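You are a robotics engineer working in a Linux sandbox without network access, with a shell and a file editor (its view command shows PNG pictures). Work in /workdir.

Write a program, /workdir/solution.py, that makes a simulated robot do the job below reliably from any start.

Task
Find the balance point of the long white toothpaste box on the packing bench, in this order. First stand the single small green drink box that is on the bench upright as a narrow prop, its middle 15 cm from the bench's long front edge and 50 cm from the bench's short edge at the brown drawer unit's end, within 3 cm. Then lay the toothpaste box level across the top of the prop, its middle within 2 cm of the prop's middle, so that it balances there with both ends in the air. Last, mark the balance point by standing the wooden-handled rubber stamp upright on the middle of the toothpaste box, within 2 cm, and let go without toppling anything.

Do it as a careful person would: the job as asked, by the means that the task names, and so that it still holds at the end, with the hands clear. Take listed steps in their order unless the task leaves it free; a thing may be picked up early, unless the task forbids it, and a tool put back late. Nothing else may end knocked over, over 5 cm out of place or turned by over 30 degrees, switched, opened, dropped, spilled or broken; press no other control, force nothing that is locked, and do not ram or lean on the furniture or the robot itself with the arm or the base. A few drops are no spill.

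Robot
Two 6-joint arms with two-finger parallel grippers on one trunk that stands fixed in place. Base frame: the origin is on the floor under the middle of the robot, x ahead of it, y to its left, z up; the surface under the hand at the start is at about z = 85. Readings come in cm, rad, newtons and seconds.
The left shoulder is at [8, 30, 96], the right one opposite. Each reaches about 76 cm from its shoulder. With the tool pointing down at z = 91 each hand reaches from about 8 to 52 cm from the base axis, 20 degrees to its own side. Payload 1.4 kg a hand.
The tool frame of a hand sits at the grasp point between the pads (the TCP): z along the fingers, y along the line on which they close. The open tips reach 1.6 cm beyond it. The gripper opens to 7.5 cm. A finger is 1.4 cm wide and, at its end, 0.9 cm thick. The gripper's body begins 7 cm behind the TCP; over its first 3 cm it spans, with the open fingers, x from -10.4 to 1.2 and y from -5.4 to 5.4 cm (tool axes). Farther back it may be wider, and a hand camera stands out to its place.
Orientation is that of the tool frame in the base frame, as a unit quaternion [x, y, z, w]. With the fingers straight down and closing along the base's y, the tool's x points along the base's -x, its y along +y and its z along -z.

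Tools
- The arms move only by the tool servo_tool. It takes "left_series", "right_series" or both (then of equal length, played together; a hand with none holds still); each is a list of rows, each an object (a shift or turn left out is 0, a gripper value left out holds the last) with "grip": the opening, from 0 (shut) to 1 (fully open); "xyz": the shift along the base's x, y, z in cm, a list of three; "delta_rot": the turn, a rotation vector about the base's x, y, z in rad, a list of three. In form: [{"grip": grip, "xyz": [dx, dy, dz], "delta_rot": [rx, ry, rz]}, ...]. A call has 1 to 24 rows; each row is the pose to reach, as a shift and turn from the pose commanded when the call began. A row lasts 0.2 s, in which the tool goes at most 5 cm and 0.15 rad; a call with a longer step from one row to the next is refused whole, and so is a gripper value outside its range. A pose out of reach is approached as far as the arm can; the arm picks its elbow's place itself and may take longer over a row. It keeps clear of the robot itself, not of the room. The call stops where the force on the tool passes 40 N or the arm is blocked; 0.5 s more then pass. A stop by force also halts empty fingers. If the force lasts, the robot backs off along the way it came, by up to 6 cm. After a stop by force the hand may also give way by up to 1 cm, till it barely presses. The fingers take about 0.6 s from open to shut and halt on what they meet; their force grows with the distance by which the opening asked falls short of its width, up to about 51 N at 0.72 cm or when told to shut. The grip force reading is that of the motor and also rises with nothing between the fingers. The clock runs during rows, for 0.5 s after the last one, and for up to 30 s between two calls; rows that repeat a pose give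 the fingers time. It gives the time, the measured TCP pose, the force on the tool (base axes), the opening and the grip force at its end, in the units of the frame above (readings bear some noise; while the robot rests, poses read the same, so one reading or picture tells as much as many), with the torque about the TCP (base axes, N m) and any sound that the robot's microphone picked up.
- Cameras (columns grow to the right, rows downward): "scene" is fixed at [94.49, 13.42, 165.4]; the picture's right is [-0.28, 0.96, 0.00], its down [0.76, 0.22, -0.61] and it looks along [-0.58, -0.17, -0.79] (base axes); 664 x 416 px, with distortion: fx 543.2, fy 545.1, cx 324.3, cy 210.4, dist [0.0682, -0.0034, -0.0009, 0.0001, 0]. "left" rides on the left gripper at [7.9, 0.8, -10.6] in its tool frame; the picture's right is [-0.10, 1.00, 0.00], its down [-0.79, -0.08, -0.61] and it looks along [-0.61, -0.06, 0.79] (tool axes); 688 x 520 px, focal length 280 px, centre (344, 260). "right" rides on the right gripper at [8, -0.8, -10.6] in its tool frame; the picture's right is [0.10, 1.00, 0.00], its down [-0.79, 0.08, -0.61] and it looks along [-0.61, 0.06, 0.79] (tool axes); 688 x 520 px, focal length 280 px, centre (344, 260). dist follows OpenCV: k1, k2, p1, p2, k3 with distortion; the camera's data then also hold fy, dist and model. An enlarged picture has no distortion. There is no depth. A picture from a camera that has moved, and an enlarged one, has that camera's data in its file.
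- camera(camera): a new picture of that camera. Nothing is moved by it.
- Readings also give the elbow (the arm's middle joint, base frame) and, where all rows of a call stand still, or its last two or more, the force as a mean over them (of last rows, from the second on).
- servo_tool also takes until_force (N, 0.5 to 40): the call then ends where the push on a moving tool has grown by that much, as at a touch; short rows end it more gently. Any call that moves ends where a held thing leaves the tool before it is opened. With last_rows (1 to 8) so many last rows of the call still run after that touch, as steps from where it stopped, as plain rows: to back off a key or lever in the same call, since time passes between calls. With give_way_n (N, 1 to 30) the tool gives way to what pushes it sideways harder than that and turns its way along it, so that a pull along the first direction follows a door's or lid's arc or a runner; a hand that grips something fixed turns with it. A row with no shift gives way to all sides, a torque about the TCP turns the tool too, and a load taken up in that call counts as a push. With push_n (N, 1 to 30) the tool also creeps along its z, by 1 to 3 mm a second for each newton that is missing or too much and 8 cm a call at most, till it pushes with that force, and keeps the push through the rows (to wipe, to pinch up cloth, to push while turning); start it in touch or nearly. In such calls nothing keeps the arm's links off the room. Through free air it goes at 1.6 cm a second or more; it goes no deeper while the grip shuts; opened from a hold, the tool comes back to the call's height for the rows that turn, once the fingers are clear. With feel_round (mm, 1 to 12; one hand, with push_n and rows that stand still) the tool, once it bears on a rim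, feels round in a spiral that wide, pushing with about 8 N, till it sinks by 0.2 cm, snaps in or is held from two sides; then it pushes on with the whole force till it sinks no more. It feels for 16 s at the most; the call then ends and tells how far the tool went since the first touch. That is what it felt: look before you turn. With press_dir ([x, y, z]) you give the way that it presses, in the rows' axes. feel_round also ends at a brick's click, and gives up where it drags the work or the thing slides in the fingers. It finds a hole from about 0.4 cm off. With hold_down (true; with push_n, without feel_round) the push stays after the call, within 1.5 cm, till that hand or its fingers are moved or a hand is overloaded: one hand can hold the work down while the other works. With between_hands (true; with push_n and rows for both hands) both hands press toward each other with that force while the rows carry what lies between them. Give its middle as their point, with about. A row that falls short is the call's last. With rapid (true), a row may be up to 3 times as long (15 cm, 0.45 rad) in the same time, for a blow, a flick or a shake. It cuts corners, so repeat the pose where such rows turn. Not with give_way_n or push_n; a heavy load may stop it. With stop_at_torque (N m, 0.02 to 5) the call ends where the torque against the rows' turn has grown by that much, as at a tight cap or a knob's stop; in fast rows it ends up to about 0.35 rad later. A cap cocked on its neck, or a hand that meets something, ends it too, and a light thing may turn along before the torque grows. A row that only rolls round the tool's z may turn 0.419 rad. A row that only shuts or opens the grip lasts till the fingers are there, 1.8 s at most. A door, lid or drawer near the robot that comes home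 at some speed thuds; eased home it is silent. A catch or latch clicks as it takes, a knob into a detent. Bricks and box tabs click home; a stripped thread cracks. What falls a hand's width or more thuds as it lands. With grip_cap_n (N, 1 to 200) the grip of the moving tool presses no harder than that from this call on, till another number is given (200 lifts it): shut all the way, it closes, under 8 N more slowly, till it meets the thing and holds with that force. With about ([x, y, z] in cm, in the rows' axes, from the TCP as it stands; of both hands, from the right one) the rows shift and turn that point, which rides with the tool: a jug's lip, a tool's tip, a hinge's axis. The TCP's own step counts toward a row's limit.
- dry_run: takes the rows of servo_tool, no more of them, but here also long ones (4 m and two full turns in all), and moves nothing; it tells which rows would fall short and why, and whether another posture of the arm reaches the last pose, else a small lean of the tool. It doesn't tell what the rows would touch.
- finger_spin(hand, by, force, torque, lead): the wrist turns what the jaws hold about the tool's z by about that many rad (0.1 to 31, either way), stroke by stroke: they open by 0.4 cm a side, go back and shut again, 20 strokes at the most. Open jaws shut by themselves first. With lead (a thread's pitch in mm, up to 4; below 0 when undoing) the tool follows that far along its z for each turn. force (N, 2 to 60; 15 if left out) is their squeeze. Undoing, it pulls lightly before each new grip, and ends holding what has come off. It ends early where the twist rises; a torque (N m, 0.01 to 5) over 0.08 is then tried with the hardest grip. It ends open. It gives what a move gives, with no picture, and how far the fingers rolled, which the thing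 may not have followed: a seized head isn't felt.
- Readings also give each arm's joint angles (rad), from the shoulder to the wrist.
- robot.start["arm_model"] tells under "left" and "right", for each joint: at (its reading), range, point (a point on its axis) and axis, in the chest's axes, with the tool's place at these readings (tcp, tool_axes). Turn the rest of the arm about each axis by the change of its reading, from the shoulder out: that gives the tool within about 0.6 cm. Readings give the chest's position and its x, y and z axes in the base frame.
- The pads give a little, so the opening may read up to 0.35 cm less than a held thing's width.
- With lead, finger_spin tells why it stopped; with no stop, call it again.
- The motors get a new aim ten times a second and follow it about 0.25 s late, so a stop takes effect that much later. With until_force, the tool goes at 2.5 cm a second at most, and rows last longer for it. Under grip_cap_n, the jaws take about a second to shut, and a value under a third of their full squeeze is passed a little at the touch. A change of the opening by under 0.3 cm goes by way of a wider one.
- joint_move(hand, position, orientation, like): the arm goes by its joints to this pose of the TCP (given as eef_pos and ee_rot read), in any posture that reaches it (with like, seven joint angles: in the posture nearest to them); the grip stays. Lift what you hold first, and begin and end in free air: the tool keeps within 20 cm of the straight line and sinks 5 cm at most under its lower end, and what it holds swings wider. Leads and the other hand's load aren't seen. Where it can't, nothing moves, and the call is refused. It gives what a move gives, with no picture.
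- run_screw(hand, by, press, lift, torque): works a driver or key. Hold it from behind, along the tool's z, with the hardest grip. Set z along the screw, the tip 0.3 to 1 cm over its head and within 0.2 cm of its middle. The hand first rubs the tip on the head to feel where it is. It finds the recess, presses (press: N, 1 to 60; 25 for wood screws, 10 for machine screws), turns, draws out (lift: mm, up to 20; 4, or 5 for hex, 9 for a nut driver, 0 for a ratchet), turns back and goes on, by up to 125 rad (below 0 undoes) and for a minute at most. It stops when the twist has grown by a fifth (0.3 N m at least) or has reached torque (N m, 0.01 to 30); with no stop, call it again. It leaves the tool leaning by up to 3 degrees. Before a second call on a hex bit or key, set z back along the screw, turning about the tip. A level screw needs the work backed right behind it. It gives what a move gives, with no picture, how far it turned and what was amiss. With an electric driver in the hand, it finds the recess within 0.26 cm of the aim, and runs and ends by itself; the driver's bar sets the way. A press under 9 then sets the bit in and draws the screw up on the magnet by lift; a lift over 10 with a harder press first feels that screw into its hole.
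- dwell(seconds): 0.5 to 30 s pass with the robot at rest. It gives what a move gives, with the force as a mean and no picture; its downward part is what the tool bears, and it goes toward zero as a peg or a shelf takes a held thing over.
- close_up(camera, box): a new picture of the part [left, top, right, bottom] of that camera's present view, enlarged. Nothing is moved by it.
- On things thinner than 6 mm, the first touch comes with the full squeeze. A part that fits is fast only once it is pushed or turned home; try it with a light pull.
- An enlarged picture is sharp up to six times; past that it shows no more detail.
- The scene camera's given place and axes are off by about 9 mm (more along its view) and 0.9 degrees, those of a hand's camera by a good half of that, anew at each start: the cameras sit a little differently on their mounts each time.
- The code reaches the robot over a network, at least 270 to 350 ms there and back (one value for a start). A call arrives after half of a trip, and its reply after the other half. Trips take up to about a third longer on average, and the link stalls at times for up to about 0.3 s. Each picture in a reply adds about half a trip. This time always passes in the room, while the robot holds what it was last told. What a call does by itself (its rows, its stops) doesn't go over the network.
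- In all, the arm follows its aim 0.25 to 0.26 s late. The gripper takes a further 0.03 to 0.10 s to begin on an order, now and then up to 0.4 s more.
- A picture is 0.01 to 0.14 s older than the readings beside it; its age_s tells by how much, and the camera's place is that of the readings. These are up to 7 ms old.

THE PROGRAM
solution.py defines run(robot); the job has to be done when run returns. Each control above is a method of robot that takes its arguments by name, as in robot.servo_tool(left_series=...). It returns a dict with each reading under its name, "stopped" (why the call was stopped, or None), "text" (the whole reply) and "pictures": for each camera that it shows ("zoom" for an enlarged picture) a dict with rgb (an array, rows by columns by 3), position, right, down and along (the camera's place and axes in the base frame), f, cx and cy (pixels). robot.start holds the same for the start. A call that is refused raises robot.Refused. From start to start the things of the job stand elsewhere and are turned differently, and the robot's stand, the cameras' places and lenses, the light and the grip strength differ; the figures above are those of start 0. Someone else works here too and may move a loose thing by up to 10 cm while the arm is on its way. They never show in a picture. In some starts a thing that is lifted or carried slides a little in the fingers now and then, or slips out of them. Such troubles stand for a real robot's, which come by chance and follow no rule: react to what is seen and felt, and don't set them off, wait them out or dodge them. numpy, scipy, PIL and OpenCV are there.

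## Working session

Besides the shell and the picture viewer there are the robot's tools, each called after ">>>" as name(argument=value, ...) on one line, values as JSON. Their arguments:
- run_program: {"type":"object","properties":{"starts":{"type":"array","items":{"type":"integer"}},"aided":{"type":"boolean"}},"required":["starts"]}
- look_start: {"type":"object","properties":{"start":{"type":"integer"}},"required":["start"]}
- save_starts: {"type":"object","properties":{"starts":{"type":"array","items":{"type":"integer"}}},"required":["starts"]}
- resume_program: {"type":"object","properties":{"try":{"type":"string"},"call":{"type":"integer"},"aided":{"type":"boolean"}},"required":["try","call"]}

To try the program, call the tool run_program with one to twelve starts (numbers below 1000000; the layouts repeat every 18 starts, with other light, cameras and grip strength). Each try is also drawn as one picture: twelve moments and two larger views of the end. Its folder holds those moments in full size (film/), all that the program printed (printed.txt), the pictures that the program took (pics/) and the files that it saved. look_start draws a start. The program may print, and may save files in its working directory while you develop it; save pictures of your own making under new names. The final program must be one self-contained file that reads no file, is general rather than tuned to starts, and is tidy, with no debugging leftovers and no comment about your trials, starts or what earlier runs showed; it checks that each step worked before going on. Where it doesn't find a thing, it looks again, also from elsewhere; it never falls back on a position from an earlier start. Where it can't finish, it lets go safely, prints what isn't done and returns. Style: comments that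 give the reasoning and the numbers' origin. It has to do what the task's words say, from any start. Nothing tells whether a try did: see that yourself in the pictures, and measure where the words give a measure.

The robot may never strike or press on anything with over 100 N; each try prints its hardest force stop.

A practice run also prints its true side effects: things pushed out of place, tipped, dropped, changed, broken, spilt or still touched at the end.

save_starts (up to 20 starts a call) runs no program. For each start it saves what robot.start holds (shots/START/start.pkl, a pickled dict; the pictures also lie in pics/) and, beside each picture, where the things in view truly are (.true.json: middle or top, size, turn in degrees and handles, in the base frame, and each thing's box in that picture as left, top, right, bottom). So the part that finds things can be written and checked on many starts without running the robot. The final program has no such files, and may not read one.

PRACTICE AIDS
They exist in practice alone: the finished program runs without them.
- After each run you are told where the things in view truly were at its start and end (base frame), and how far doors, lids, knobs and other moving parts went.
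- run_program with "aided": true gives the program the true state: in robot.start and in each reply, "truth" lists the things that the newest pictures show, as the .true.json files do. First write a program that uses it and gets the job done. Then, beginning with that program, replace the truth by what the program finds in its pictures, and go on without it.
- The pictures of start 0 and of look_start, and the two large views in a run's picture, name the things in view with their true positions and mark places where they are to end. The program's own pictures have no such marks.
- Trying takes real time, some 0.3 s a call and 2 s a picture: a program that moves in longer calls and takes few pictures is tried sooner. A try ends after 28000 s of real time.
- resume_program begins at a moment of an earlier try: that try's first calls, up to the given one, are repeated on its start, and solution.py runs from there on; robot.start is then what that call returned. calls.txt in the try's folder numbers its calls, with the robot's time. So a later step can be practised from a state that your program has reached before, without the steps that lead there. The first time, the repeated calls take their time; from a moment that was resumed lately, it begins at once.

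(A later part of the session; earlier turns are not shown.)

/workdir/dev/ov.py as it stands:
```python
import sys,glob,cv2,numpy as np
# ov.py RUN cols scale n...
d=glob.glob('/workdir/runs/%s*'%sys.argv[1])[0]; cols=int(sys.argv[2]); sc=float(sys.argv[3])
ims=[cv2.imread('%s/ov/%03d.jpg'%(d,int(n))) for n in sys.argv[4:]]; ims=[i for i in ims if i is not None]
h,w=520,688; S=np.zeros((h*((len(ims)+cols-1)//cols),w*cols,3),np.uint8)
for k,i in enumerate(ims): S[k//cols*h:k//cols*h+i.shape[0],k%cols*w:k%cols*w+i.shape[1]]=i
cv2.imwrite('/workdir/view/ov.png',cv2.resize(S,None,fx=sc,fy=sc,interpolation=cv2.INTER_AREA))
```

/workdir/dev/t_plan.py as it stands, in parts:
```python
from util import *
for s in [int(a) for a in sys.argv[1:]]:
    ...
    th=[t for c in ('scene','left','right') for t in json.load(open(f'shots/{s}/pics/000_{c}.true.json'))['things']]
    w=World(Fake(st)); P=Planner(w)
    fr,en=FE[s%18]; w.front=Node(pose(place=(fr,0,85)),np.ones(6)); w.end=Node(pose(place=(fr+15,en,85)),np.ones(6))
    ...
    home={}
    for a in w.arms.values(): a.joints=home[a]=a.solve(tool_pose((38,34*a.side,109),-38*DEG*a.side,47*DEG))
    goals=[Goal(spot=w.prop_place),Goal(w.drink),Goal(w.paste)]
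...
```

```bash
cd /workdir && export OMP_NUM_THREADS=1 OPENBLAS_NUM_THREADS=1; sed -i 's/P=Planner(w)/P=Planner(w,1.2,float(os.environ.get("B",0.8)))/; s/^from util import \*/from util import *\nimport os/; s/(38,34\*a.side,109),-38\*DEG\*a.side,47\*DEG/(38,34*a.side,113),-38*DEG*a.side,53*DEG/' dev/t_plan.py; (B=0 timeout 560 python dev/t_plan.py $(seq 0 17) > /tmp/p0.txt 2>&1 & B=0.8 timeout 560 python dev/t_plan.py $(seq 0 17) > /tmp/p1.txt 2>&1; wait); wc -l /tmp/p0.txt /tmp/p1.txt; diff <(sed -E 's/ [0-9.]+s [0-9.]+s$//' /tmp/p0.txt) <(sed -E 's/ [0-9.]+s [0-9.]+s$//' /tmp/p1.txt) | grep '^[<>]' | head -60
```

```text
  55 /tmp/p0.txt
  55 /tmp/p1.txt
 110 total
<  1 drink  right  c1.7 w4.0 (57 2) h  43 t 55 -> (45 4) h  43 t 55 [1, 1, 1]
>  1 drink  right  c2.0 w4.0 (57 2) h  43 t 55 -> (45 4) h  43 t 55 [1, 1, 1]
<  4 toothp left   c4.0 w4.2 (55 12) h  18 t 45 -> (50 -1) h -12 t 45 [1, 3, 1]
>  4 toothp left   c4.0 w4.2 (55 12) h  18 t 45 -> (50 -1) h -12 t 45 [1, 2, 1]
<  6 toothp left   c3.4 w4.2 (51 20) h -32 t 45 -> (45 4) h  -2 t 45 [1, 2, 1]
>  6 toothp left   c3.4 w4.2 (51 20) h -32 t 45 -> (45 4) h  -2 t 45 [1, 3, 1]
<  8 toothp left   c2.5 w4.2 (54 25) h -60 t 45 -> (45 9) h  15 t 45 [1, 2, 2]
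>  8 toothp left   c2.5 w4.2 (54 25) h -60 t 45 -> (45 9) h  15 t 45 [1, 3, 2]
< 11 toothp left   c3.5 w4.2 (50 17) h  -4 t 45 -> (45 4) h  -4 t 45 [1, 3, 1]
> 11 toothp left   c3.5 w4.2 (50 17) h  -4 t 45 -> (45 4) h  -4 t 45 [1, 2, 1]
< 13 toothp left   c3.5 w4.2 (51 27) h  26 t 45 -> (45 9) h -64 t 45 [1, 2, 1]
> 13 toothp left   c3.5 w4.2 (51 27) h  26 t 45 -> (45 9) h -64 t 45 [1, 3, 1]
< 16 drink  left   c2.7 w4.0 (60 -5) h -55 t 55 -> (45 9) h   5 t 55 [1, 1, 2]
< 16 toothp left   c10.3 w4.2 (54 30) h  62 t 30 -> (50 8) h -13 t 30 [1, 2, 1]
< 16 stamp  left   c0.4 w3.0 (37 -3) h -20 t 50 -> (45 9) h -35 t 50 [3, 2, 1]
> 16 drink  right  c2.9 w5.3 (60 -5) h  35 t 55 -> (45 9) h  20 t 55 [1, 2, 2]
> 16 toothp left   c12.0 w4.2 (54 30) h  62 t 30 -> (49 5) h -43 t 30 [1, 2, 1]
> 16 stamp  right  c0.5 w3.0 (37 -3) h  85 t 55 -> (45 9) h  40 t 55 [1, 2, 1]
```

```bash
cd /workdir && rm -rf dev/src_v6 && cp -r src dev/src_v6
```

```text
(no output)
```

>>> run_program(starts=[223,224,225,226,227,228,229,230,231,232,233,234])

```text
start 223: the program ran to its end; ended at 425 s after 191 calls; force stops 0; side effects: none; picture: runs/021_start223/film.png
truly, at the start (base frame, cm): barley tea drink box middle [58.7, -21.9, 91.2], turned -57.0 degrees; toothpaste box middle [51.7, 16.9, 86.9], turned 172.0 degrees; rubber stamp middle [42.6, -24.7, 88.9], turned 79.0 degrees; pink tampon box middle [70.5, 16.0, 90.0], turned -87.0 degrees; yellow pad pack middle [79.0, 32.0, 90.4], turned -76.0 degrees; bench scale middle [72.5, -42.0, 85.9], turned -90.0 degrees; pink tampon box middle [72.0, 0.0, 90.0], turned -99.0 degrees
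truly, at the end (base frame, cm): barley tea drink box middle [50.6, -0.9, 91.2]; packing bench top [72.5, -26.0, 85.0], turned -90.0 degrees; toothpaste box middle [50.7, -0.5, 99.3], turned 128.0 degrees; rubber stamp middle [50.5, -0.9, 105.1], turned 141.0 degrees; scale power switch middle [63.9, -36.2, 87.2], turned to -9.0 degrees (shut -9.0, open 9.0); pink tampon box middle [70.5, 16.0, 90.0], turned -87.0 degrees; bench scale middle [72.5, -42.0, 85.9], turned -90.0 degrees
truly, parts that move: bench scale tare button slides from 0 (shut) to 2 (open) mm: -0 at the start, -0 to -0 on the way, -0 at the end; scale power switch turns from -9 (shut) to 9 (open) degrees: -9 at the start, -9 to -9 on the way, -9 at the end; printer power switch turns from -9 (shut) to 9 (open) degrees: -9 at the start, -9 to -9 on the way, -9 at the end; reader clear key slides from 0 (shut) to 3 (open) mm: -0 at the start, -0 to -0 on the way, -0 at the end; print key slides from 0 (shut) to 3 (open) mm: -0 at the start, -0 to -0 on the way, -0 at the end; reader power switch turns from -9 (shut) to 9 (open) degrees: -9 at the start, -9 to -9 on the way, -9 at the end; printer lid latch slides from 0 (shut) to 7 (open) mm: -0 at the start, -0 to -0 on the way, -0 at the end
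Done: the toothpaste box balances on the prop, and the stamp stands on its middle.
calls 191 cpu 283

start 224: the program ran to its end; ended at 398 s after 176 calls; force stops 0; side effects: none; picture: runs/021_start224/film.png
truly, at the start (base frame, cm): barley tea drink box middle [55.5, -6.6, 91.2], turned 22.0 degrees; packing bench top [67.5, -16.0, 85.0], turned -90.0 degrees; toothpaste box middle [53.7, 24.8, 86.9], turned -60.0 degrees; rubber stamp middle [38.0, -2.4, 88.9], turned 1.0 degrees; scale power switch middle [58.9, -26.2, 87.2], turned to -9.0 degrees (shut -9.0, open 9.0); pink tampon box middle [65.5, 26.0, 90.0], turned -87.0 degrees; bench scale middle [67.5, -32.0, 85.9], turned -90.0 degrees; goods-in card middle [65.5, -50.5, 85.0], turned -87.0 degrees; pink tampon box middle [67.0, 10.0, 90.0], turned -99.0 degrees; yellow pad pack middle [74.0, 42.0, 90.4], turned -76.0 degrees; yellow pad pack middle [79.0, 24.0, 90.4], turned -95.0 degrees
truly, at the end (base frame, cm): barley tea drink box middle [45.0, 9.3, 91.2]; packing bench top [67.5, -16.0, 85.0], turned -90.0 degrees; toothpaste box middle [45.0, 9.2, 99.3], turned 15.0 degrees; rubber stamp middle [45.0, 9.4, 105.1], turned 0.0 degrees; scale power switch middle [58.9, -26.2, 87.2], turned to -9.0 degrees (shut -9.0, open 9.0); pink tampon box middle [65.5, 26.0, 90.0], turned -87.0 degrees; bench scale middle [67.5, -32.0, 85.9], turned -90.0 degrees; yellow pad pack middle [74.0, 42.0, 90.4], turned -76.0 degrees
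truly, parts that move: scale power switch turns from -9 (shut) to 9 (open) degrees: -9 at the start, -9 to -9 on the way, -9 at the end; bench scale tare button slides from 0 (shut) to 2 (open) mm: -0 at the start, -0 to -0 on the way, -0 at the end; printer power switch turns from -9 (shut) to 9 (open) degrees: -9 at the start, -9 to -9 on the way, -9 at the end; reader power switch turns from -9 (shut) to 9 (open) degrees: -9 at the start, -9 to -9 on the way, -9 at the end; reader clear key slides from 0 (shut) to 3 (open) mm: -0 at the start, -0 to -0 on the way, -0 at the end; printer lid latch slides from 0 (shut) to 7 (open) mm: -0 at the start, -0 to -0 on the way, -0 at the end; print key slides from 0 (shut) to 3 (open) mm: -0 at the start, -0 to -0 on the way, -0 at the end
Done: the toothpaste box balances on the prop, and the stamp stands on its middle.
calls 176 cpu 199

start 225: the program ran to its end; ended at 389 s after 199 calls; force stops 0; side effects: none; picture: runs/021_start225/film.png
truly, at the start (base frame, cm): barley tea drink box middle [59.5, -11.0, 91.2], turned -136.0 degrees; packing bench top [72.5, -16.0, 85.0], turned -90.0 degrees; toothpaste box middle [55.4, 23.6, 86.9], turned -137.0 degrees; rubber stamp middle [51.0, -9.9, 88.9], turned -22.0 degrees; scale power switch middle [63.9, -26.2, 87.2], turned to -9.0 degrees (shut -9.0, open 9.0); bench scale tare button middle [63.9, -37.5, 86.9], slid to -0.0 (shut 0.0, open 0.2); pink tampon box middle [70.5, 26.0, 90.0], turned -87.0 degrees; bench scale middle [72.5, -32.0, 85.9], turned -90.0 degrees; goods-in card middle [70.5, -50.5, 85.0], turned -87.0 degrees; pink tampon box middle [72.0, 10.0, 90.0], turned -99.0 degrees; yellow pad pack middle [79.0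, 42.0, 90.4], turned -76.0 degrees
truly, at the end (base frame, cm): barley tea drink box middle [49.6, 8.7, 91.2]; packing bench top [72.5, -16.0, 85.0], turned -90.0 degrees; toothpaste box middle [49.7, 8.8, 99.3], turned 149.0 degrees; rubber stamp middle [49.8, 8.9, 105.1], turned -38.0 degrees; bench scale tare button middle [63.9, -37.5, 86.9], slid to -0.0 (shut 0.0, open 0.2); scale power switch middle [63.9, -26.2, 87.2], turned to -9.0 degrees (shut -9.0, open 9.0); pink tampon box middle [70.5, 26.0, 90.0], turned -87.0 degrees; bench scale middle [72.5, -32.0, 85.9], turned -90.0 degrees
truly, parts that move: scale power switch turns from -9 (shut) to 9 (open) degrees: -9 at the start, -9 to -9 on the way, -9 at the end; bench scale tare button slides from 0 (shut) to 2 (open) mm: -0 at the start, -0 to -0 on the way, -0 at the end; printer power switch turns from -9 (shut) to 9 (open) degrees: -9 at the start, -9 to -9 on the way, -9 at the end; reader clear key slides from 0 (shut) to 3 (open) mm: -0 at the start, -0 to -0 on the way, -0 at the end; print key slides from 0 (shut) to 3 (open) mm: -0 at the start, -0 to -0 on the way, -0 at the end; printer lid latch slides from 0 (shut) to 7 (open) mm: -0 at the start, -0 to -0 on the way, -0 at the end; reader power switch turns from -9 (shut) to 9 (open) degrees: -9 at the start, -9 to -9 on the way, -9 at the end
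Done: the toothpaste box balances on the prop, and the stamp stands on its middle.
calls 199 cpu 181

start 226: the program ran to its end; ended at 469 s after 205 calls; force stops 0; side effects: none; picture: runs/021_start226/film.png
truly, at the start (base frame, cm): barley tea drink box middle [52.7, 3.2, 91.2], turned -6.0 degrees; packing bench top [67.5, -16.0, 85.0], turned -90.0 degrees; toothpaste box middle [46.3, 24.9, 86.9], turned 45.0 degrees; rubber stamp middle [41.8, -10.0, 88.9], turned 116.0 degrees; scale power switch middle [58.9, -26.2, 87.2], turned to -9.0 degrees (shut -9.0, open 9.0); bench scale tare button middle [58.9, -37.5, 86.9], slid to -0.0 (shut 0.0, open 0.2); pink tampon box middle [65.5, 26.0, 90.0], turned -87.0 degrees; bench scale middle [67.5, -32.0, 85.9], turned -90.0 degrees; goods-in card middle [65.5, -50.5, 85.0], turned -87.0 degrees; pink tampon box middle [67.0, 10.0, 90.0], turned -99.0 degrees; yellow pad pack middle [74.0, 42.0, 90.4], turned -76.0 degrees
truly, at the end (base frame, cm): barley tea drink box middle [45.0, 8.7, 91.2]; packing bench top [67.5, -16.0, 85.0], turned -90.0 degrees; toothpaste box middle [44.9, 8.8, 99.3], turned -31.0 degrees; rubber stamp middle [45.0, 8.8, 105.1], turned 174.0 degrees; bench scale tare button middle [58.9, -37.5, 86.9], slid to -0.0 (shut 0.0, open 0.2); scale power switch middle [58.9, -26.2, 87.2], turned to -9.0 degrees (shut -9.0, open 9.0); pink tampon box middle [65.5, 26.0, 90.0], turned -87.0 degrees; bench scale middle [67.5, -32.0, 85.9], turned -90.0 degrees; goods-in card middle [65.5, -50.5, 85.0], turned -87.0 degrees; yellow pad pack middle [74.0, 42.0, 90.4], turned -76.0 degrees
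truly, parts that move: scale power switch turns from -9 (shut) to 9 (open) degrees: -9 at the start, -9 to -9 on the way, -9 at the end; bench scale tare button slides from 0 (shut) to 2 (open) mm: -0 at the start, -0 to -0 on the way, -0 at the end; reader power switch turns from -9 (shut) to 9 (open) degrees: -9 at the start, -9 to -9 on the way, -9 at the end; reader clear key slides from 0 (shut) to 3 (open) mm: -0 at the start, -0 to -0 on the way, -0 at the end
Done: the toothpaste box balances on the prop, and the stamp stands on its middle.
calls 205 cpu 243

start 227: the program ran to its end; ended at 441 s after 189 calls; force stops 0; side effects: none; picture: runs/021_start227/film.png
truly, at the start (base frame, cm): barley tea drink box middle [53.7, -11.8, 91.2], turned -118.0 degrees; packing bench top [67.5, -21.0, 85.0], turned -90.0 degrees; toothpaste box middle [50.1, 17.2, 86.9], turned 176.0 degrees; rubber stamp middle [33.2, -14.8, 88.9], turned 140.0 degrees; pink tampon box middle [65.5, 21.0, 90.0], turned -87.0 degrees; bench scale middle [67.5, -37.0, 85.9], turned -90.0 degrees; yellow pad pack middle [74.0, 37.0, 90.4], turned -76.0 degrees; goods-in card middle [65.5, -55.5, 85.0], turned -87.0 degrees; pink tampon box middle [67.0, 5.0, 90.0], turned -99.0 degrees; yellow pad pack middle [79.0, 19.0, 90.4], turned -95.0 degrees
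truly, at the end (base frame, cm): barley tea drink box middle [45.1, 4.2, 91.2]; packing bench top [67.5, -21.0, 85.0], turned -90.0 degrees; toothpaste box middle [45.2, 4.2, 99.3], turned -168.0 degrees; rubber stamp middle [45.5, 4.4, 105.1], turned -159.0 degrees; scale power switch middle [58.9, -31.2, 87.2], turned to -9.0 degrees (shut -9.0, open 9.0); pink tampon box middle [65.5, 21.0, 90.0], turned -87.0 degrees; bench scale middle [67.5, -37.0, 85.9], turned -90.0 degrees; yellow pad pack middle [74.0, 37.0, 90.4], turned -76.0 degrees
truly, parts that move: scale power switch turns from -9 (shut) to 9 (open) degrees: -9 at the start, -9 to -9 on the way, -9 at the end; bench scale tare button slides from 0 (shut) to 2 (open) mm: -0 at the start, -0 to -0 on the way, -0 at the end; printer power switch turns from -9 (shut) to 9 (open) degrees: -9 at the start, -9 to -9 on the way, -9 at the end; reader power switch turns from -9 (shut) to 9 (open) degrees: -9 at the start, -9 to -9 on the way, -9 at the end; reader clear key slides from 0 (shut) to 3 (open) mm: -0 at the start, -0 to -0 on the way, -0 at the end; printer lid latch slides from 0 (shut) to 7 (open) mm: -0 at the start, -0 to -0 on the way, -0 at the end; print key slides from 0 (shut) to 3 (open) mm: -0 at the start, -0 to -0 on the way, -0 at the end
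Done: the toothpaste box balances on the prop, and the stamp stands on its middle.
calls 189 cpu 272

start 228: the program ran to its end; ended at 399 s after 187 calls; force stops 0; side effects: none; picture: runs/021_start228/film.png
truly, at the start (base frame, cm): barley tea drink box middle [59.9, -10.2, 91.2], turned -177.0 degrees; packing bench top [72.5, -26.0, 85.0], turned -90.0 degrees; toothpaste box middle [52.5, 13.5, 86.9], turned 120.0 degrees; rubber stamp middle [37.7, -15.7, 88.9], turned 60.0 degrees; scale power switch middle [63.9, -36.2, 87.2], turned to -9.0 degrees (shut -9.0, open 9.0); bench scale tare button middle [63.9, -47.5, 86.9], slid to -0.0 (shut 0.0, open 0.2); pink tampon box middle [70.5, 16.0, 90.0], turned -87.0 degrees; bench scale middle [72.5, -42.0, 85.9], turned -90.0 degrees; goods-in card middle [70.5, -60.5, 85.0], turned -87.0 degrees; pink tampon box middle [72.0, 0.0, 90.0], turned -99.0 degrees
truly, at the end (base frame, cm): barley tea drink box middle [50.2, -0.9, 91.2]; packing bench top [72.5, -26.0, 85.0], turned -90.0 degrees; toothpaste box middle [50.3, -1.0, 99.3], turned 166.0 degrees; rubber stamp middle [50.5, -1.0, 105.1], turned 0.0 degrees; scale power switch middle [63.9, -36.2, 87.2], turned to -9.0 degrees (shut -9.0, open 9.0); bench scale tare button middle [63.9, -47.5, 86.9], slid to -0.0 (shut 0.0, open 0.2); bench scale middle [72.5, -42.0, 85.9], turned -90.0 degrees
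truly, parts that move: scale power switch turns from -9 (shut) to 9 (open) degrees: -9 at the start, -9 to -9 on the way, -9 at the end; bench scale tare button slides from 0 (shut) to 2 (open) mm: -0 at the start, -0 to -0 on the way, -0 at the end; reader power switch turns from -9 (shut) to 9 (open) degrees: -9 at the start, -9 to -9 on the way, -9 at the end; reader clear key slides from 0 (shut) to 3 (open) mm: -0 at the start, -0 to -0 on the way, -0 at the end; printer power switch turns from -9 (shut) to 9 (open) degrees: -9 at the start, -9 to -9 on the way, -9 at the end
Done: the toothpaste box balances on the prop, and the stamp stands on its middle.
calls 187 cpu 190

start 229: the program ran to its end; ended at 379 s after 183 calls; force stops 0; side effects: none; picture: runs/021_start229/film.png
truly, at the start (base frame, cm): barley tea drink box middle [55.9, 2.1, 91.2], turned -156.0 degrees; packing bench top [67.5, -16.0, 85.0], turned -90.0 degrees; toothpaste box middle [50.7, 26.8, 86.9], turned -154.0 degrees; rubber stamp middle [35.1, -1.5, 88.9], turned -48.0 degrees; scale power switch middle [58.9, -26.2, 87.2], turned to -9.0 degrees (shut -9.0, open 9.0); bench scale middle [67.5, -32.0, 85.9], turned -90.0 degrees; goods-in card middle [65.5, -50.5, 85.0], turned -87.0 degrees; pink tampon box middle [65.5, 26.0, 90.0], turned -87.0 degrees; pink tampon box middle [67.0, 10.0, 90.0], turned -99.0 degrees
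truly, at the end (base frame, cm): barley tea drink box middle [45.1, 9.6, 91.2]; packing bench top [67.5, -16.0, 85.0], turned -90.0 degrees; toothpaste box middle [45.2, 9.7, 99.3], turned 161.0 degrees; rubber stamp middle [45.1, 9.5, 105.1], turned -27.0 degrees; bench scale tare button middle [58.9, -37.5, 86.9], slid to -0.0 (shut 0.0, open 0.2); scale power switch middle [58.9, -26.2, 87.2], turned to -9.0 degrees (shut -9.0, open 9.0); pink tampon box middle [65.5, 26.0, 90.0], turned -87.0 degrees; bench scale middle [67.5, -32.0, 85.9], turned -90.0 degrees; goods-in card middle [65.5, -50.5, 85.0], turned -87.0 degrees; yellow pad pack middle [74.0, 42.0, 90.4], turned -76.0 degrees
truly, parts that move: scale power switch turns from -9 (shut) to 9 (open) degrees: -9 at the start, -9 to -9 on the way, -9 at the end; bench scale tare button slides from 0 (shut) to 2 (open) mm: -0 at the start, -0 to -0 on the way, -0 at the end; reader power switch turns from -9 (shut) to 9 (open) degrees: -9 at the start, -9 to -9 on the way, -9 at the end; reader clear key slides from 0 (shut) to 3 (open) mm: -0 at the start, -0 to -0 on the way, -0 at the end; printer power switch turns from -9 (shut) to 9 (open) degrees: -9 at the start, -9 to -9 on the way, -9 at the end
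Done: the toothpaste box balances on the prop, and the stamp stands on its middle.
calls 183 cpu 184

start 230: the program ran to its end; ended at 385 s after 181 calls; force stops 0; side effects: none; picture: runs/021_start230/film.png
truly, at the start (base frame, cm): barley tea drink box middle [54.4, 4.3, 91.2], turned 97.0 degrees; packing bench top [67.5, -16.0, 85.0], turned -90.0 degrees; toothpaste box middle [47.5, 26.4, 86.9], turned -71.0 degrees; rubber stamp middle [41.2, -2.2, 88.9], turned -151.0 degrees; scale power switch middle [58.9, -26.2, 87.2], turned to -9.0 degrees (shut -9.0, open 9.0); bench scale tare button middle [58.9, -37.5, 86.9], slid to -0.0 (shut 0.0, open 0.2); bench scale middle [67.5, -32.0, 85.9], turned -90.0 degrees; goods-in card middle [65.5, -50.5, 85.0], turned -87.0 degrees; pink tampon box middle [65.5, 26.0, 90.0], turned -87.0 degrees; pink tampon box middle [67.0, 10.0, 90.0], turned -99.0 degrees
truly, at the end (base frame, cm): barley tea drink box middle [45.3, 9.1, 91.2]; packing bench top [67.5, -16.0, 85.0], turned -90.0 degrees; toothpaste box middle [45.3, 9.4, 99.3], turned -55.0 degrees; rubber stamp middle [45.5, 9.3, 105.1], turned -76.0 degrees; bench scale tare button middle [58.9, -37.5, 86.9], slid to -0.0 (shut 0.0, open 0.2); scale power switch middle [58.9, -26.2, 87.2], turned to -9.0 degrees (shut -9.0, open 9.0); pink tampon box middle [65.5, 26.0, 90.0], turned -87.0 degrees; bench scale middle [67.5, -32.0, 85.9], turned -90.0 degrees; goods-in card middle [65.5, -50.5, 85.0], turned -87.0 degrees; yellow pad pack middle [74.0, 42.0, 90.4], turned -76.0 degrees; pink tampon box middle [67.0, 10.0, 90.0], turned -99.0 degrees
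truly, parts that move: scale power switch turns from -9 (shut) to 9 (open) degrees: -9 at the start, -9 to -9 on the way, -9 at the end; bench scale tare button slides from 0 (shut) to 2 (open) mm: -0 at the start, -0 to -0 on the way, -0 at the end; reader power switch turns from -9 (shut) to 9 (open) degrees: -9 at the start, -9 to -9 on the way, -9 at the end; reader clear key slides from 0 (shut) to 3 (open) mm: -0 at the start, -0 to -0 on the way, -0 at the end
Done: the toothpaste box balances on the prop, and the stamp stands on its middle.
calls 181 cpu 217

start 231: the program ran to its end; ended at 533 s after 244 calls; force stops 0; side effects: none; picture: runs/021_start231/film.png
truly, at the start (base frame, cm): barley tea drink box middle [52.5, -4.4, 91.2], turned -137.0 degrees; toothpaste box middle [47.5, 12.1, 86.9], turned -140.0 degrees; rubber stamp middle [41.5, -9.5, 88.9], turned -69.0 degrees; bench scale tare button middle [58.9, -47.5, 86.9], slid to -0.0 (shut 0.0, open 0.2); pink tampon box middle [65.5, 16.0, 90.0], turned -87.0 degrees; bench scale middle [67.5, -42.0, 85.9], turned -90.0 degrees; yellow pad pack middle [74.0, 32.0, 90.4], turned -76.0 degrees; goods-in card middle [65.5, -60.5, 85.0], turned -87.0 degrees; pink tampon box middle [67.0, 0.0, 90.0], turned -99.0 degrees; yellow pad pack middle [79.0, 14.0, 90.4], turned -95.0 degrees
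truly, at the end (base frame, cm): barley tea drink box middle [45.2, -0.9, 91.2]; packing bench top [67.5, -26.0, 85.0], turned -90.0 degrees; toothpaste box middle [45.2, -0.7, 99.3], turned 159.0 degrees; rubber stamp middle [45.4, -0.5, 105.1], turned -70.0 degrees; scale power switch middle [58.9, -36.2, 87.2], turned to -9.0 degrees (shut -9.0, open 9.0); bench scale tare button middle [58.9, -47.5, 86.9], slid to -0.0 (shut 0.0, open 0.2); bench scale middle [67.5, -42.0, 85.9], turned -90.0 degrees; pink tampon box middle [65.5, 16.0, 90.0], turned -87.0 degrees; yellow pad pack middle [74.0, 32.0, 90.4], turned -76.0 degrees
truly, parts that move: bench scale tare button slides from 0 (shut) to 2 (open) mm: -0 at the start, -0 to -0 on the way, -0 at the end; scale power switch turns from -9 (shut) to 9 (open) degrees: -9 at the start, -9 to -9 on the way, -9 at the end; reader power switch turns from -9 (shut) to 9 (open) degrees: -9 at the start, -9 to -9 on the way, -9 at the end
Setback: the toothpaste box is not where it was
Setback: the toothpaste box is not where it was
Done: the toothpaste box balances on the prop, and the stamp stands on its middle.
calls 244 cpu 312

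start 232: the program ran to its end; ended at 492 s after 242 calls; force stops 0; side effects: none; picture: runs/021_start232/film.png
truly, at the start (base frame, cm): barley tea drink box middle [59.8, -5.3, 91.2], turned 125.0 degrees; toothpaste box middle [51.9, 25.2, 86.9], turned 62.0 degrees; rubber stamp middle [37.1, -2.9, 88.9], turned 10.0 degrees; scale power switch middle [58.9, -26.2, 87.2], turned to -9.0 degrees (shut -9.0, open 9.0); pink tampon box middle [65.5, 26.0, 90.0], turned -87.0 degrees; bench scale middle [67.5, -32.0, 85.9], turned -90.0 degrees; goods-in card middle [65.5, -50.5, 85.0], turned -87.0 degrees; pink tampon box middle [67.0, 10.0, 90.0], turned -99.0 degrees; yellow pad pack middle [74.0, 42.0, 90.4], turned -76.0 degrees; yellow pad pack middle [79.0, 24.0, 90.4], turned -95.0 degrees
truly, at the end (base frame, cm): barley tea drink box middle [45.1, 9.3, 91.2]; packing bench top [67.5, -16.0, 85.0], turned -90.0 degrees; toothpaste box middle [44.8, 9.1, 99.3], turned -43.0 degrees; rubber stamp middle [44.9, 9.1, 105.1], turned -35.0 degrees; scale power switch middle [58.9, -26.2, 87.2], turned to -9.0 degrees (shut -9.0, open 9.0); pink tampon box middle [65.5, 26.0, 90.0], turned -87.0 degrees; bench scale middle [67.5, -32.0, 85.9], turned -90.0 degrees; goods-in card middle [65.5, -50.5, 85.0], turned -87.0 degrees
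truly, parts that move: scale power switch turns from -9 (shut) to 9 (open) degrees: -9 at the start, -9 to -9 on the way, -9 at the end; bench scale tare button slides from 0 (shut) to 2 (open) mm: -0 at the start, -0 to -0 on the way, -0 at the end; printer power switch turns from -9 (shut) to 9 (open) degrees: -9 at the start, -9 to -9 on the way, -9 at the end; reader power switch turns from -9 (shut) to 9 (open) degrees: -9 at the start, -9 to -9 on the way, -9 at the end; reader clear key slides from 0 (shut) to 3 (open) mm: -0 at the start, -0 to -0 on the way, -0 at the end; printer lid latch slides from 0 (shut) to 7 (open) mm: -0 at the start, -0 to -0 on the way, -0 at the end; print key slides from 0 (shut) to 3 (open) mm: -0 at the start, -0 to -0 on the way, -0 at the end
Setback: the drink box slid in the fingers
Setback: the toothpaste box is not where it was
Done: the toothpaste box balances on the prop, and the stamp stands on its middle.
calls 242 cpu 380

start 233: the program ran to its end; ended at 430 s after 182 calls; force stops 0; side effects: none; picture: runs/021_start233/film.png
truly, at the start (base frame, cm): barley tea drink box middle [59.2, -19.0, 91.2], turned 105.0 degrees; toothpaste box middle [54.7, 15.0, 86.9], turned -130.0 degrees; rubber stamp middle [48.4, -12.5, 88.9], turned 148.0 degrees; pink tampon box middle [70.5, 16.0, 90.0], turned -87.0 degrees; bench scale middle [72.5, -42.0, 85.9], turned -90.0 degrees; yellow pad pack middle [79.0, 32.0, 90.4], turned -76.0 degrees; goods-in card middle [70.5, -60.5, 85.0], turned -87.0 degrees; pink tampon box middle [72.0, 0.0, 90.0], turned -99.0 degrees
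truly, at the end (base frame, cm): barley tea drink box middle [50.3, -1.0, 91.2]; packing bench top [72.5, -26.0, 85.0], turned -90.0 degrees; toothpaste box middle [50.1, -0.8, 99.3], turned 140.0 degrees; rubber stamp middle [50.0, -0.7, 105.1], turned 138.0 degrees; scale power switch middle [63.9, -36.2, 87.2], turned to -9.0 degrees (shut -9.0, open 9.0); bench scale middle [72.5, -42.0, 85.9], turned -90.0 degrees; pink tampon box middle [70.5, 16.0, 90.0], turned -87.0 degrees
truly, parts that move: scale power switch turns from -9 (shut) to 9 (open) degrees: -9 at the start, -9 to -9 on the way, -9 at the end; bench scale tare button slides from 0 (shut) to 2 (open) mm: -0 at the start, -0 to -0 on the way, -0 at the end; printer power switch turns from -9 (shut) to 9 (open) degrees: -9 at the start, -9 to -9 on the way, -9 at the end; reader power switch turns from -9 (shut) to 9 (open) degrees: -9 at the start, -9 to -9 on the way, -9 at the end; reader clear key slides from 0 (shut) to 3 (open) mm: -0 at the start, -0 to -0 on the way, -0 at the end; printer lid latch slides from 0 (shut) to 7 (open) mm: -0 at the start, -0 to -0 on the way, -0 at the end; print key slides from 0 (shut) to 3 (open) mm: -0 at the start, -0 to -0 on the way, -0 at the end
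Done: the toothpaste box balances on the prop, and the stamp stands on its middle.
calls 182 cpu 228

start 234: the program ran to its end; ended at 403 s after 208 calls; force stops 0; side effects: none; picture: runs/021_start234/film.png
truly, at the start (base frame, cm): barley tea drink box middle [61.1, -1.9, 91.2], turned -176.0 degrees; packing bench top [72.5, -26.0, 85.0], turned -90.0 degrees; toothpaste box middle [55.5, 14.1, 86.9], turned 4.0 degrees; rubber stamp middle [50.4, -16.7, 88.9], turned 60.0 degrees; scale power switch middle [63.9, -36.2, 87.2], turned to -9.0 degrees (shut -9.0, open 9.0); bench scale tare button middle [63.9, -47.5, 86.9], slid to -0.0 (shut 0.0, open 0.2); pink tampon box middle [70.5, 16.0, 90.0], turned -87.0 degrees; bench scale middle [72.5, -42.0, 85.9], turned -90.0 degrees; goods-in card middle [70.5, -60.5, 85.0], turned -87.0 degrees; pink tampon box middle [72.0, 0.0, 90.0], turned -99.0 degrees
truly, at the end (base frame, cm): barley tea drink box middle [50.0, -0.9, 91.2]; packing bench top [72.5, -26.0, 85.0], turned -90.0 degrees; toothpaste box middle [49.8, -1.2, 99.3], turned -11.0 degrees; rubber stamp middle [49.8, -1.5, 105.1], turned 0.0 degrees; scale power switch middle [63.9, -36.2, 87.2], turned to -9.0 degrees (shut -9.0, open 9.0); bench scale tare button middle [63.9, -47.5, 86.9], slid to -0.0 (shut 0.0, open 0.2); bench scale middle [72.5, -42.0, 85.9], turned -90.0 degrees; pink tampon box middle [70.5, 16.0, 90.0], turned -87.0 degrees
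truly, parts that move: scale power switch turns from -9 (shut) to 9 (open) degrees: -9 at the start, -9 to -9 on the way, -9 at the end; bench scale tare button slides from 0 (shut) to 2 (open) mm: -0 at the start, -0 to -0 on the way, -0 at the end; reader power switch turns from -9 (shut) to 9 (open) degrees: -9 at the start, -9 to -9 on the way, -9 at the end; reader clear key slides from 0 (shut) to 3 (open) mm: -0 at the start, -0 to -0 on the way, -0 at the end
Done: the toothpaste box balances on the prop, and the stamp stands on its middle.
calls 208 cpu 185
```

```bash
cd /workdir; for f in runs/021_*/trace.txt; do echo "$(dirname $f | cut -d/ -f2) drop:$(grep DROPPED $f | awk '{print $(NF-2), $(NF-1)}' | sort | uniq -c | tr -s ' \n' ' ') failed:$(grep -c FAILED $f) plans:$(grep -c PLAN $f) text:$(grep -c TEXT $f)"; done; grep -h "TEXT\|FAILED" runs/021_*/trace.txt | cut -c1-200 | head -30; grep -v "emblem" runs/021_start231/trace.txt | sed -n '/PLAN toothpaste/,/picked/p' | cut -c1-150 | head -60
```

```text
021_start223 drop: failed:0 plans:3 text:0
021_start224 drop: failed:3 plans:3 text:0
021_start225 drop: failed:9 plans:3 text:0
021_start226 drop: 1 left stamp 2 scene stamp  failed:3 plans:3 text:0
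021_start227 drop: failed:3 plans:3 text:0
021_start228 drop: 1 toothpaste box  failed:1 plans:3 text:0
021_start229 drop: failed:3 plans:3 text:0
021_start230 drop: failed:6 plans:3 text:0
021_start231 drop: failed:5 plans:5 text:0
021_start232 drop: 1 scene stamp  failed:4 plans:5 text:0
021_start233 drop: 1 right stamp  failed:1 plans:3 text:0
021_start234 drop: failed:8 plans:3 text:0
[ 13  16s]   relocate pink box FAILED
[ 13  16s]   relocate pink box FAILED
[ 16  16s]   relocate pink box FAILED
[  7  15s]   relocate toothpaste box FAILED
[  8  15s]   relocate toothpaste box FAILED
[  9  15s]   relocate toothpaste box FAILED
[ 10  15s]   relocate toothpaste box FAILED
[ 14  15s]   relocate toothpaste box FAILED
[ 15  15s]   relocate toothpaste box FAILED
[ 16  15s]   relocate toothpaste box FAILED
[ 17  15s]   relocate toothpaste box FAILED
[ 18  15s]   relocate pink box FAILED
[ 10  16s]   relocate pink box FAILED
[ 13  16s]   relocate pink box FAILED
[ 16  16s]   relocate pink box FAILED
[ 13  15s]   relocate pink box FAILED
[ 16  15s]   relocate pink box FAILED
[ 16  15s]   relocate pink box FAILED
[ 16  16s]   relocate pink box FAILED
[ 13  15s]   relocate pink box FAILED
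[ 13  15s]   relocate pink box FAILED
[ 16  15s]   relocate pink box FAILED
[ 10  15s]   relocate pink box FAILED
[ 10  15s]   relocate pink box FAILED
[ 13  15s]   relocate pink box FAILED
[ 13  15s]   relocate pink box FAILED
[ 16  15s]   relocate pink box FAILED
[ 16  15s]   relocate pink box FAILED
[ 13  15s]   relocate pink box FAILED
[ 13  15s]   relocate pink box FAILED
[ 69 143s] PLAN toothpaste box left cost 9.6 tilt 30 to [44.06 -1.15 97.51]
[ 71 156s]     reach left (45.2 11.0 102.0 y-141 l150.0) miss [-0.09  0.02  0.48] 0.7 deg
[ 74 156s]   relocate toothpaste box (46.4 12.0 86.9 y-141 l0.1) l0.89 r0.85 s0.84
[ 75 163s]     reach left (45.3 11.0 93.4 y-141 l150.1) miss [ 0.12 -0.22 -0.78] 1.0 deg
[ 78 163s]   relocate toothpaste box FAILED
[ 78 163s] SETBACK the toothpaste box is not where it was
[ 90 163s]   relocate toothpaste box (52.1 13.0 86.9 y-141 l0.1) l0.89 r0.85 s0.88
[ 90 163s] review 
        drink box (44.1 -1.3 91.3 y43 l0.2) n4 
        toothpaste box (52.1 13.0 86.9 y-141 l0.1) n3 
        stamp (40.3 -9.8 88.8 y-72 l0.1) n13 [44.04 -1.43 85.  ]
[ 92 215s]     reach left (38.0 34.0 113.0 y142 l127.0) miss [0.24 0.18 0.31] 1.1 deg
[ 92 215s] PLAN toothpaste box left cost 4.5 tilt 35 to [44.14 -1.28 97.53]
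[ 94 227s]     reach left (49.0 10.5 93.1 y-141 l145.0) miss [-0.23  0.05  0.77] 0.7 deg
[ 97 227s]   relocate toothpaste box (52.4 13.0 86.9 y-141 l0.1) l0.89 r0.88 s0.86
[ 98 233s]     reach left (49.3 10.5 93.1 y-141 l145.0) miss [-0.21 -0.08 -0.12] 0.6 deg
[101 233s]   relocate toothpaste box (52.5 13.0 86.9 y-141 l0.1) l0.88 r0.85 s0.86
[103 240s]     reach left (52.5 13.0 88.1 y-141 l145.0) miss [ 0.07 -0.01 -0.17] 0.3 deg
[106 240s]   relocate toothpaste box (52.3 13.0 86.9 y-142 l0.2) l0.66
[110 248s]     reach left (52.3 13.0 87.4 y-142 l144.7) miss [-0.31  0.17 -0.27] 0.8 deg
[113 248s]   relocate toothpaste box FAILED
[113 248s] SETBACK the toothpaste box is not where it was
[115 256s]     reach left (48.9 10.6 93.8 y-142 l144.8) miss [ 0.15  0.02 -0.09] 0.3 deg
[127 256s]   relocate toothpaste box (52.4 13.0 86.9 y-141 l0.2) l0.89 r0.84 s0.86
[127 256s] review 
        drink box (44.2 -1.4 91.3 y43 l0.2) n6 
        toothpaste box (52.4 13.0 86.9 y-141 l0.2) n3 
        stamp (40.4 -9.9 88.8 y-72 l0.2) n15 [44.12 -1.49 85.  ]
[129 295s]     reach left (38.0 34.0 113.0 y142 l127.0) miss [ 0.22 -0.06  0.92] 1.1 deg
[129 295s] PLAN toothpaste box left cost 4.5 tilt 35 to [44.25 -1.35 97.54]
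[131 306s]     reach left (49.2 10.5 93.1 y-141 l145.0) miss [-0.3   0.02  0.39] 0.4 deg
[134 306s]   relocate toothpaste box (52.3 12.9 86.9 y-142 l0.1) l0.89 r0.85 s0.86
[135 311s]     reach left (49.2 10.4 93.1 y-142 l144.8) miss [-0.1   0.1   0.05] 0.2 deg
[138 311s]   relocate toothpaste box (52.4 12.9 86.9 y-142 l0.1) l0.90 r0.85 s0.86
[140 319s]     reach left (52.4 12.9 88.0 y-142 l144.8) miss [ 0.07 -0.06  0.04] 0.4 deg
[143 319s]   relocate toothpaste box (52.2 13.1 86.9 y-142 l0.1) l0.62
[147 328s]     reach left (52.2 13.1 87.4 y-142 l144.7) miss [-0.01 -0.01 -0.27] 0.2 deg
[150 328s]   relocate toothpaste box (52.5 13.2 86.9 y-142 l0.1) l0.81
[152 334s]     reach left (52.5 13.2 87.4 y-142 l144.7) miss [-0.14 -0.01  0.11] 0.1 deg
[155 334s]   relocate toothpaste box (52.5 13.3 86.9 y-142 l0.1) l0.61
[157 342s]     reach left (52.6 13.2 91.2 y-141 l144.6) miss [ 0.    0.1  -0.52] 0.7 deg
[160 342s]   held (52.9 13.9 89.5 y-141 l0.7) l0.65 r0.69 grasp [0.25 0.06 0.96]
[160 342s]   slid 0.46
[160 342s] picked width 4.08
```

```bash
cd /workdir && python dev/ov.py 021_start231 3 0.75 104 105 106 111 112 113 148 149 150; echo "own-camera-only or failed looks at the grasp:"; for f in runs/01[7-9]_*/trace.txt runs/02*/trace.txt; do awk -v f=$(dirname $f | cut -d/ -f2) '/PLAN/{p=1} /picked/{p=0} p && /relocate/ && !/pink/ { n=gsub(/ [lrs]0\.[0-9][0-9]/,"&"); if (n==1) print f, $0 }' $f; done | cut -c1-110 | head -40
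```

```text
own-camera-only or failed looks at the grasp:
018_start212 [ 88 162s]   relocate toothpaste box (47.9 26.0 86.9 y-71 l0.0) s0.82
018_start214 [ 86 194s]   relocate toothpaste box (54.0 25.4 86.9 y62 l0.0) l0.89
018_start214 [ 93 201s]   relocate toothpaste box (54.4 25.8 86.9 y62 l0.0) l0.89
018_start216 [ 25  78s]   relocate drink box (60.3 -1.0 91.2 y-175 l0.1) r0.86
020_start215 [147 328s]   relocate stamp (48.0 -12.4 88.9 y-32 l0.1) r0.90 true [48.4, -12.5, 88.9] y148.0 t0 
020_start215 [156 341s]   relocate stamp (48.2 -12.1 88.9 y-31 l0.1) r0.79 true [48.4, -12.5, 88.9] y148.0 t0 
020_start215 [161 348s]   relocate stamp (48.3 -12.2 88.9 y-30 l0.1) r0.79 true [48.4, -12.5, 88.9] y148.0 t0 
021_start225 [101 192s]   relocate toothpaste box (54.6 23.5 86.9 y-137 l0.1) l0.86
021_start225 [105 197s]   relocate toothpaste box (54.9 23.6 86.9 y-137 l0.0) l0.83
021_start231 [106 240s]   relocate toothpaste box (52.3 13.0 86.9 y-142 l0.2) l0.66
021_start231 [143 319s]   relocate toothpaste box (52.2 13.1 86.9 y-142 l0.1) l0.62
021_start231 [150 328s]   relocate toothpaste box (52.5 13.2 86.9 y-142 l0.1) l0.81
021_start231 [155 334s]   relocate toothpaste box (52.5 13.3 86.9 y-142 l0.1) l0.61
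```

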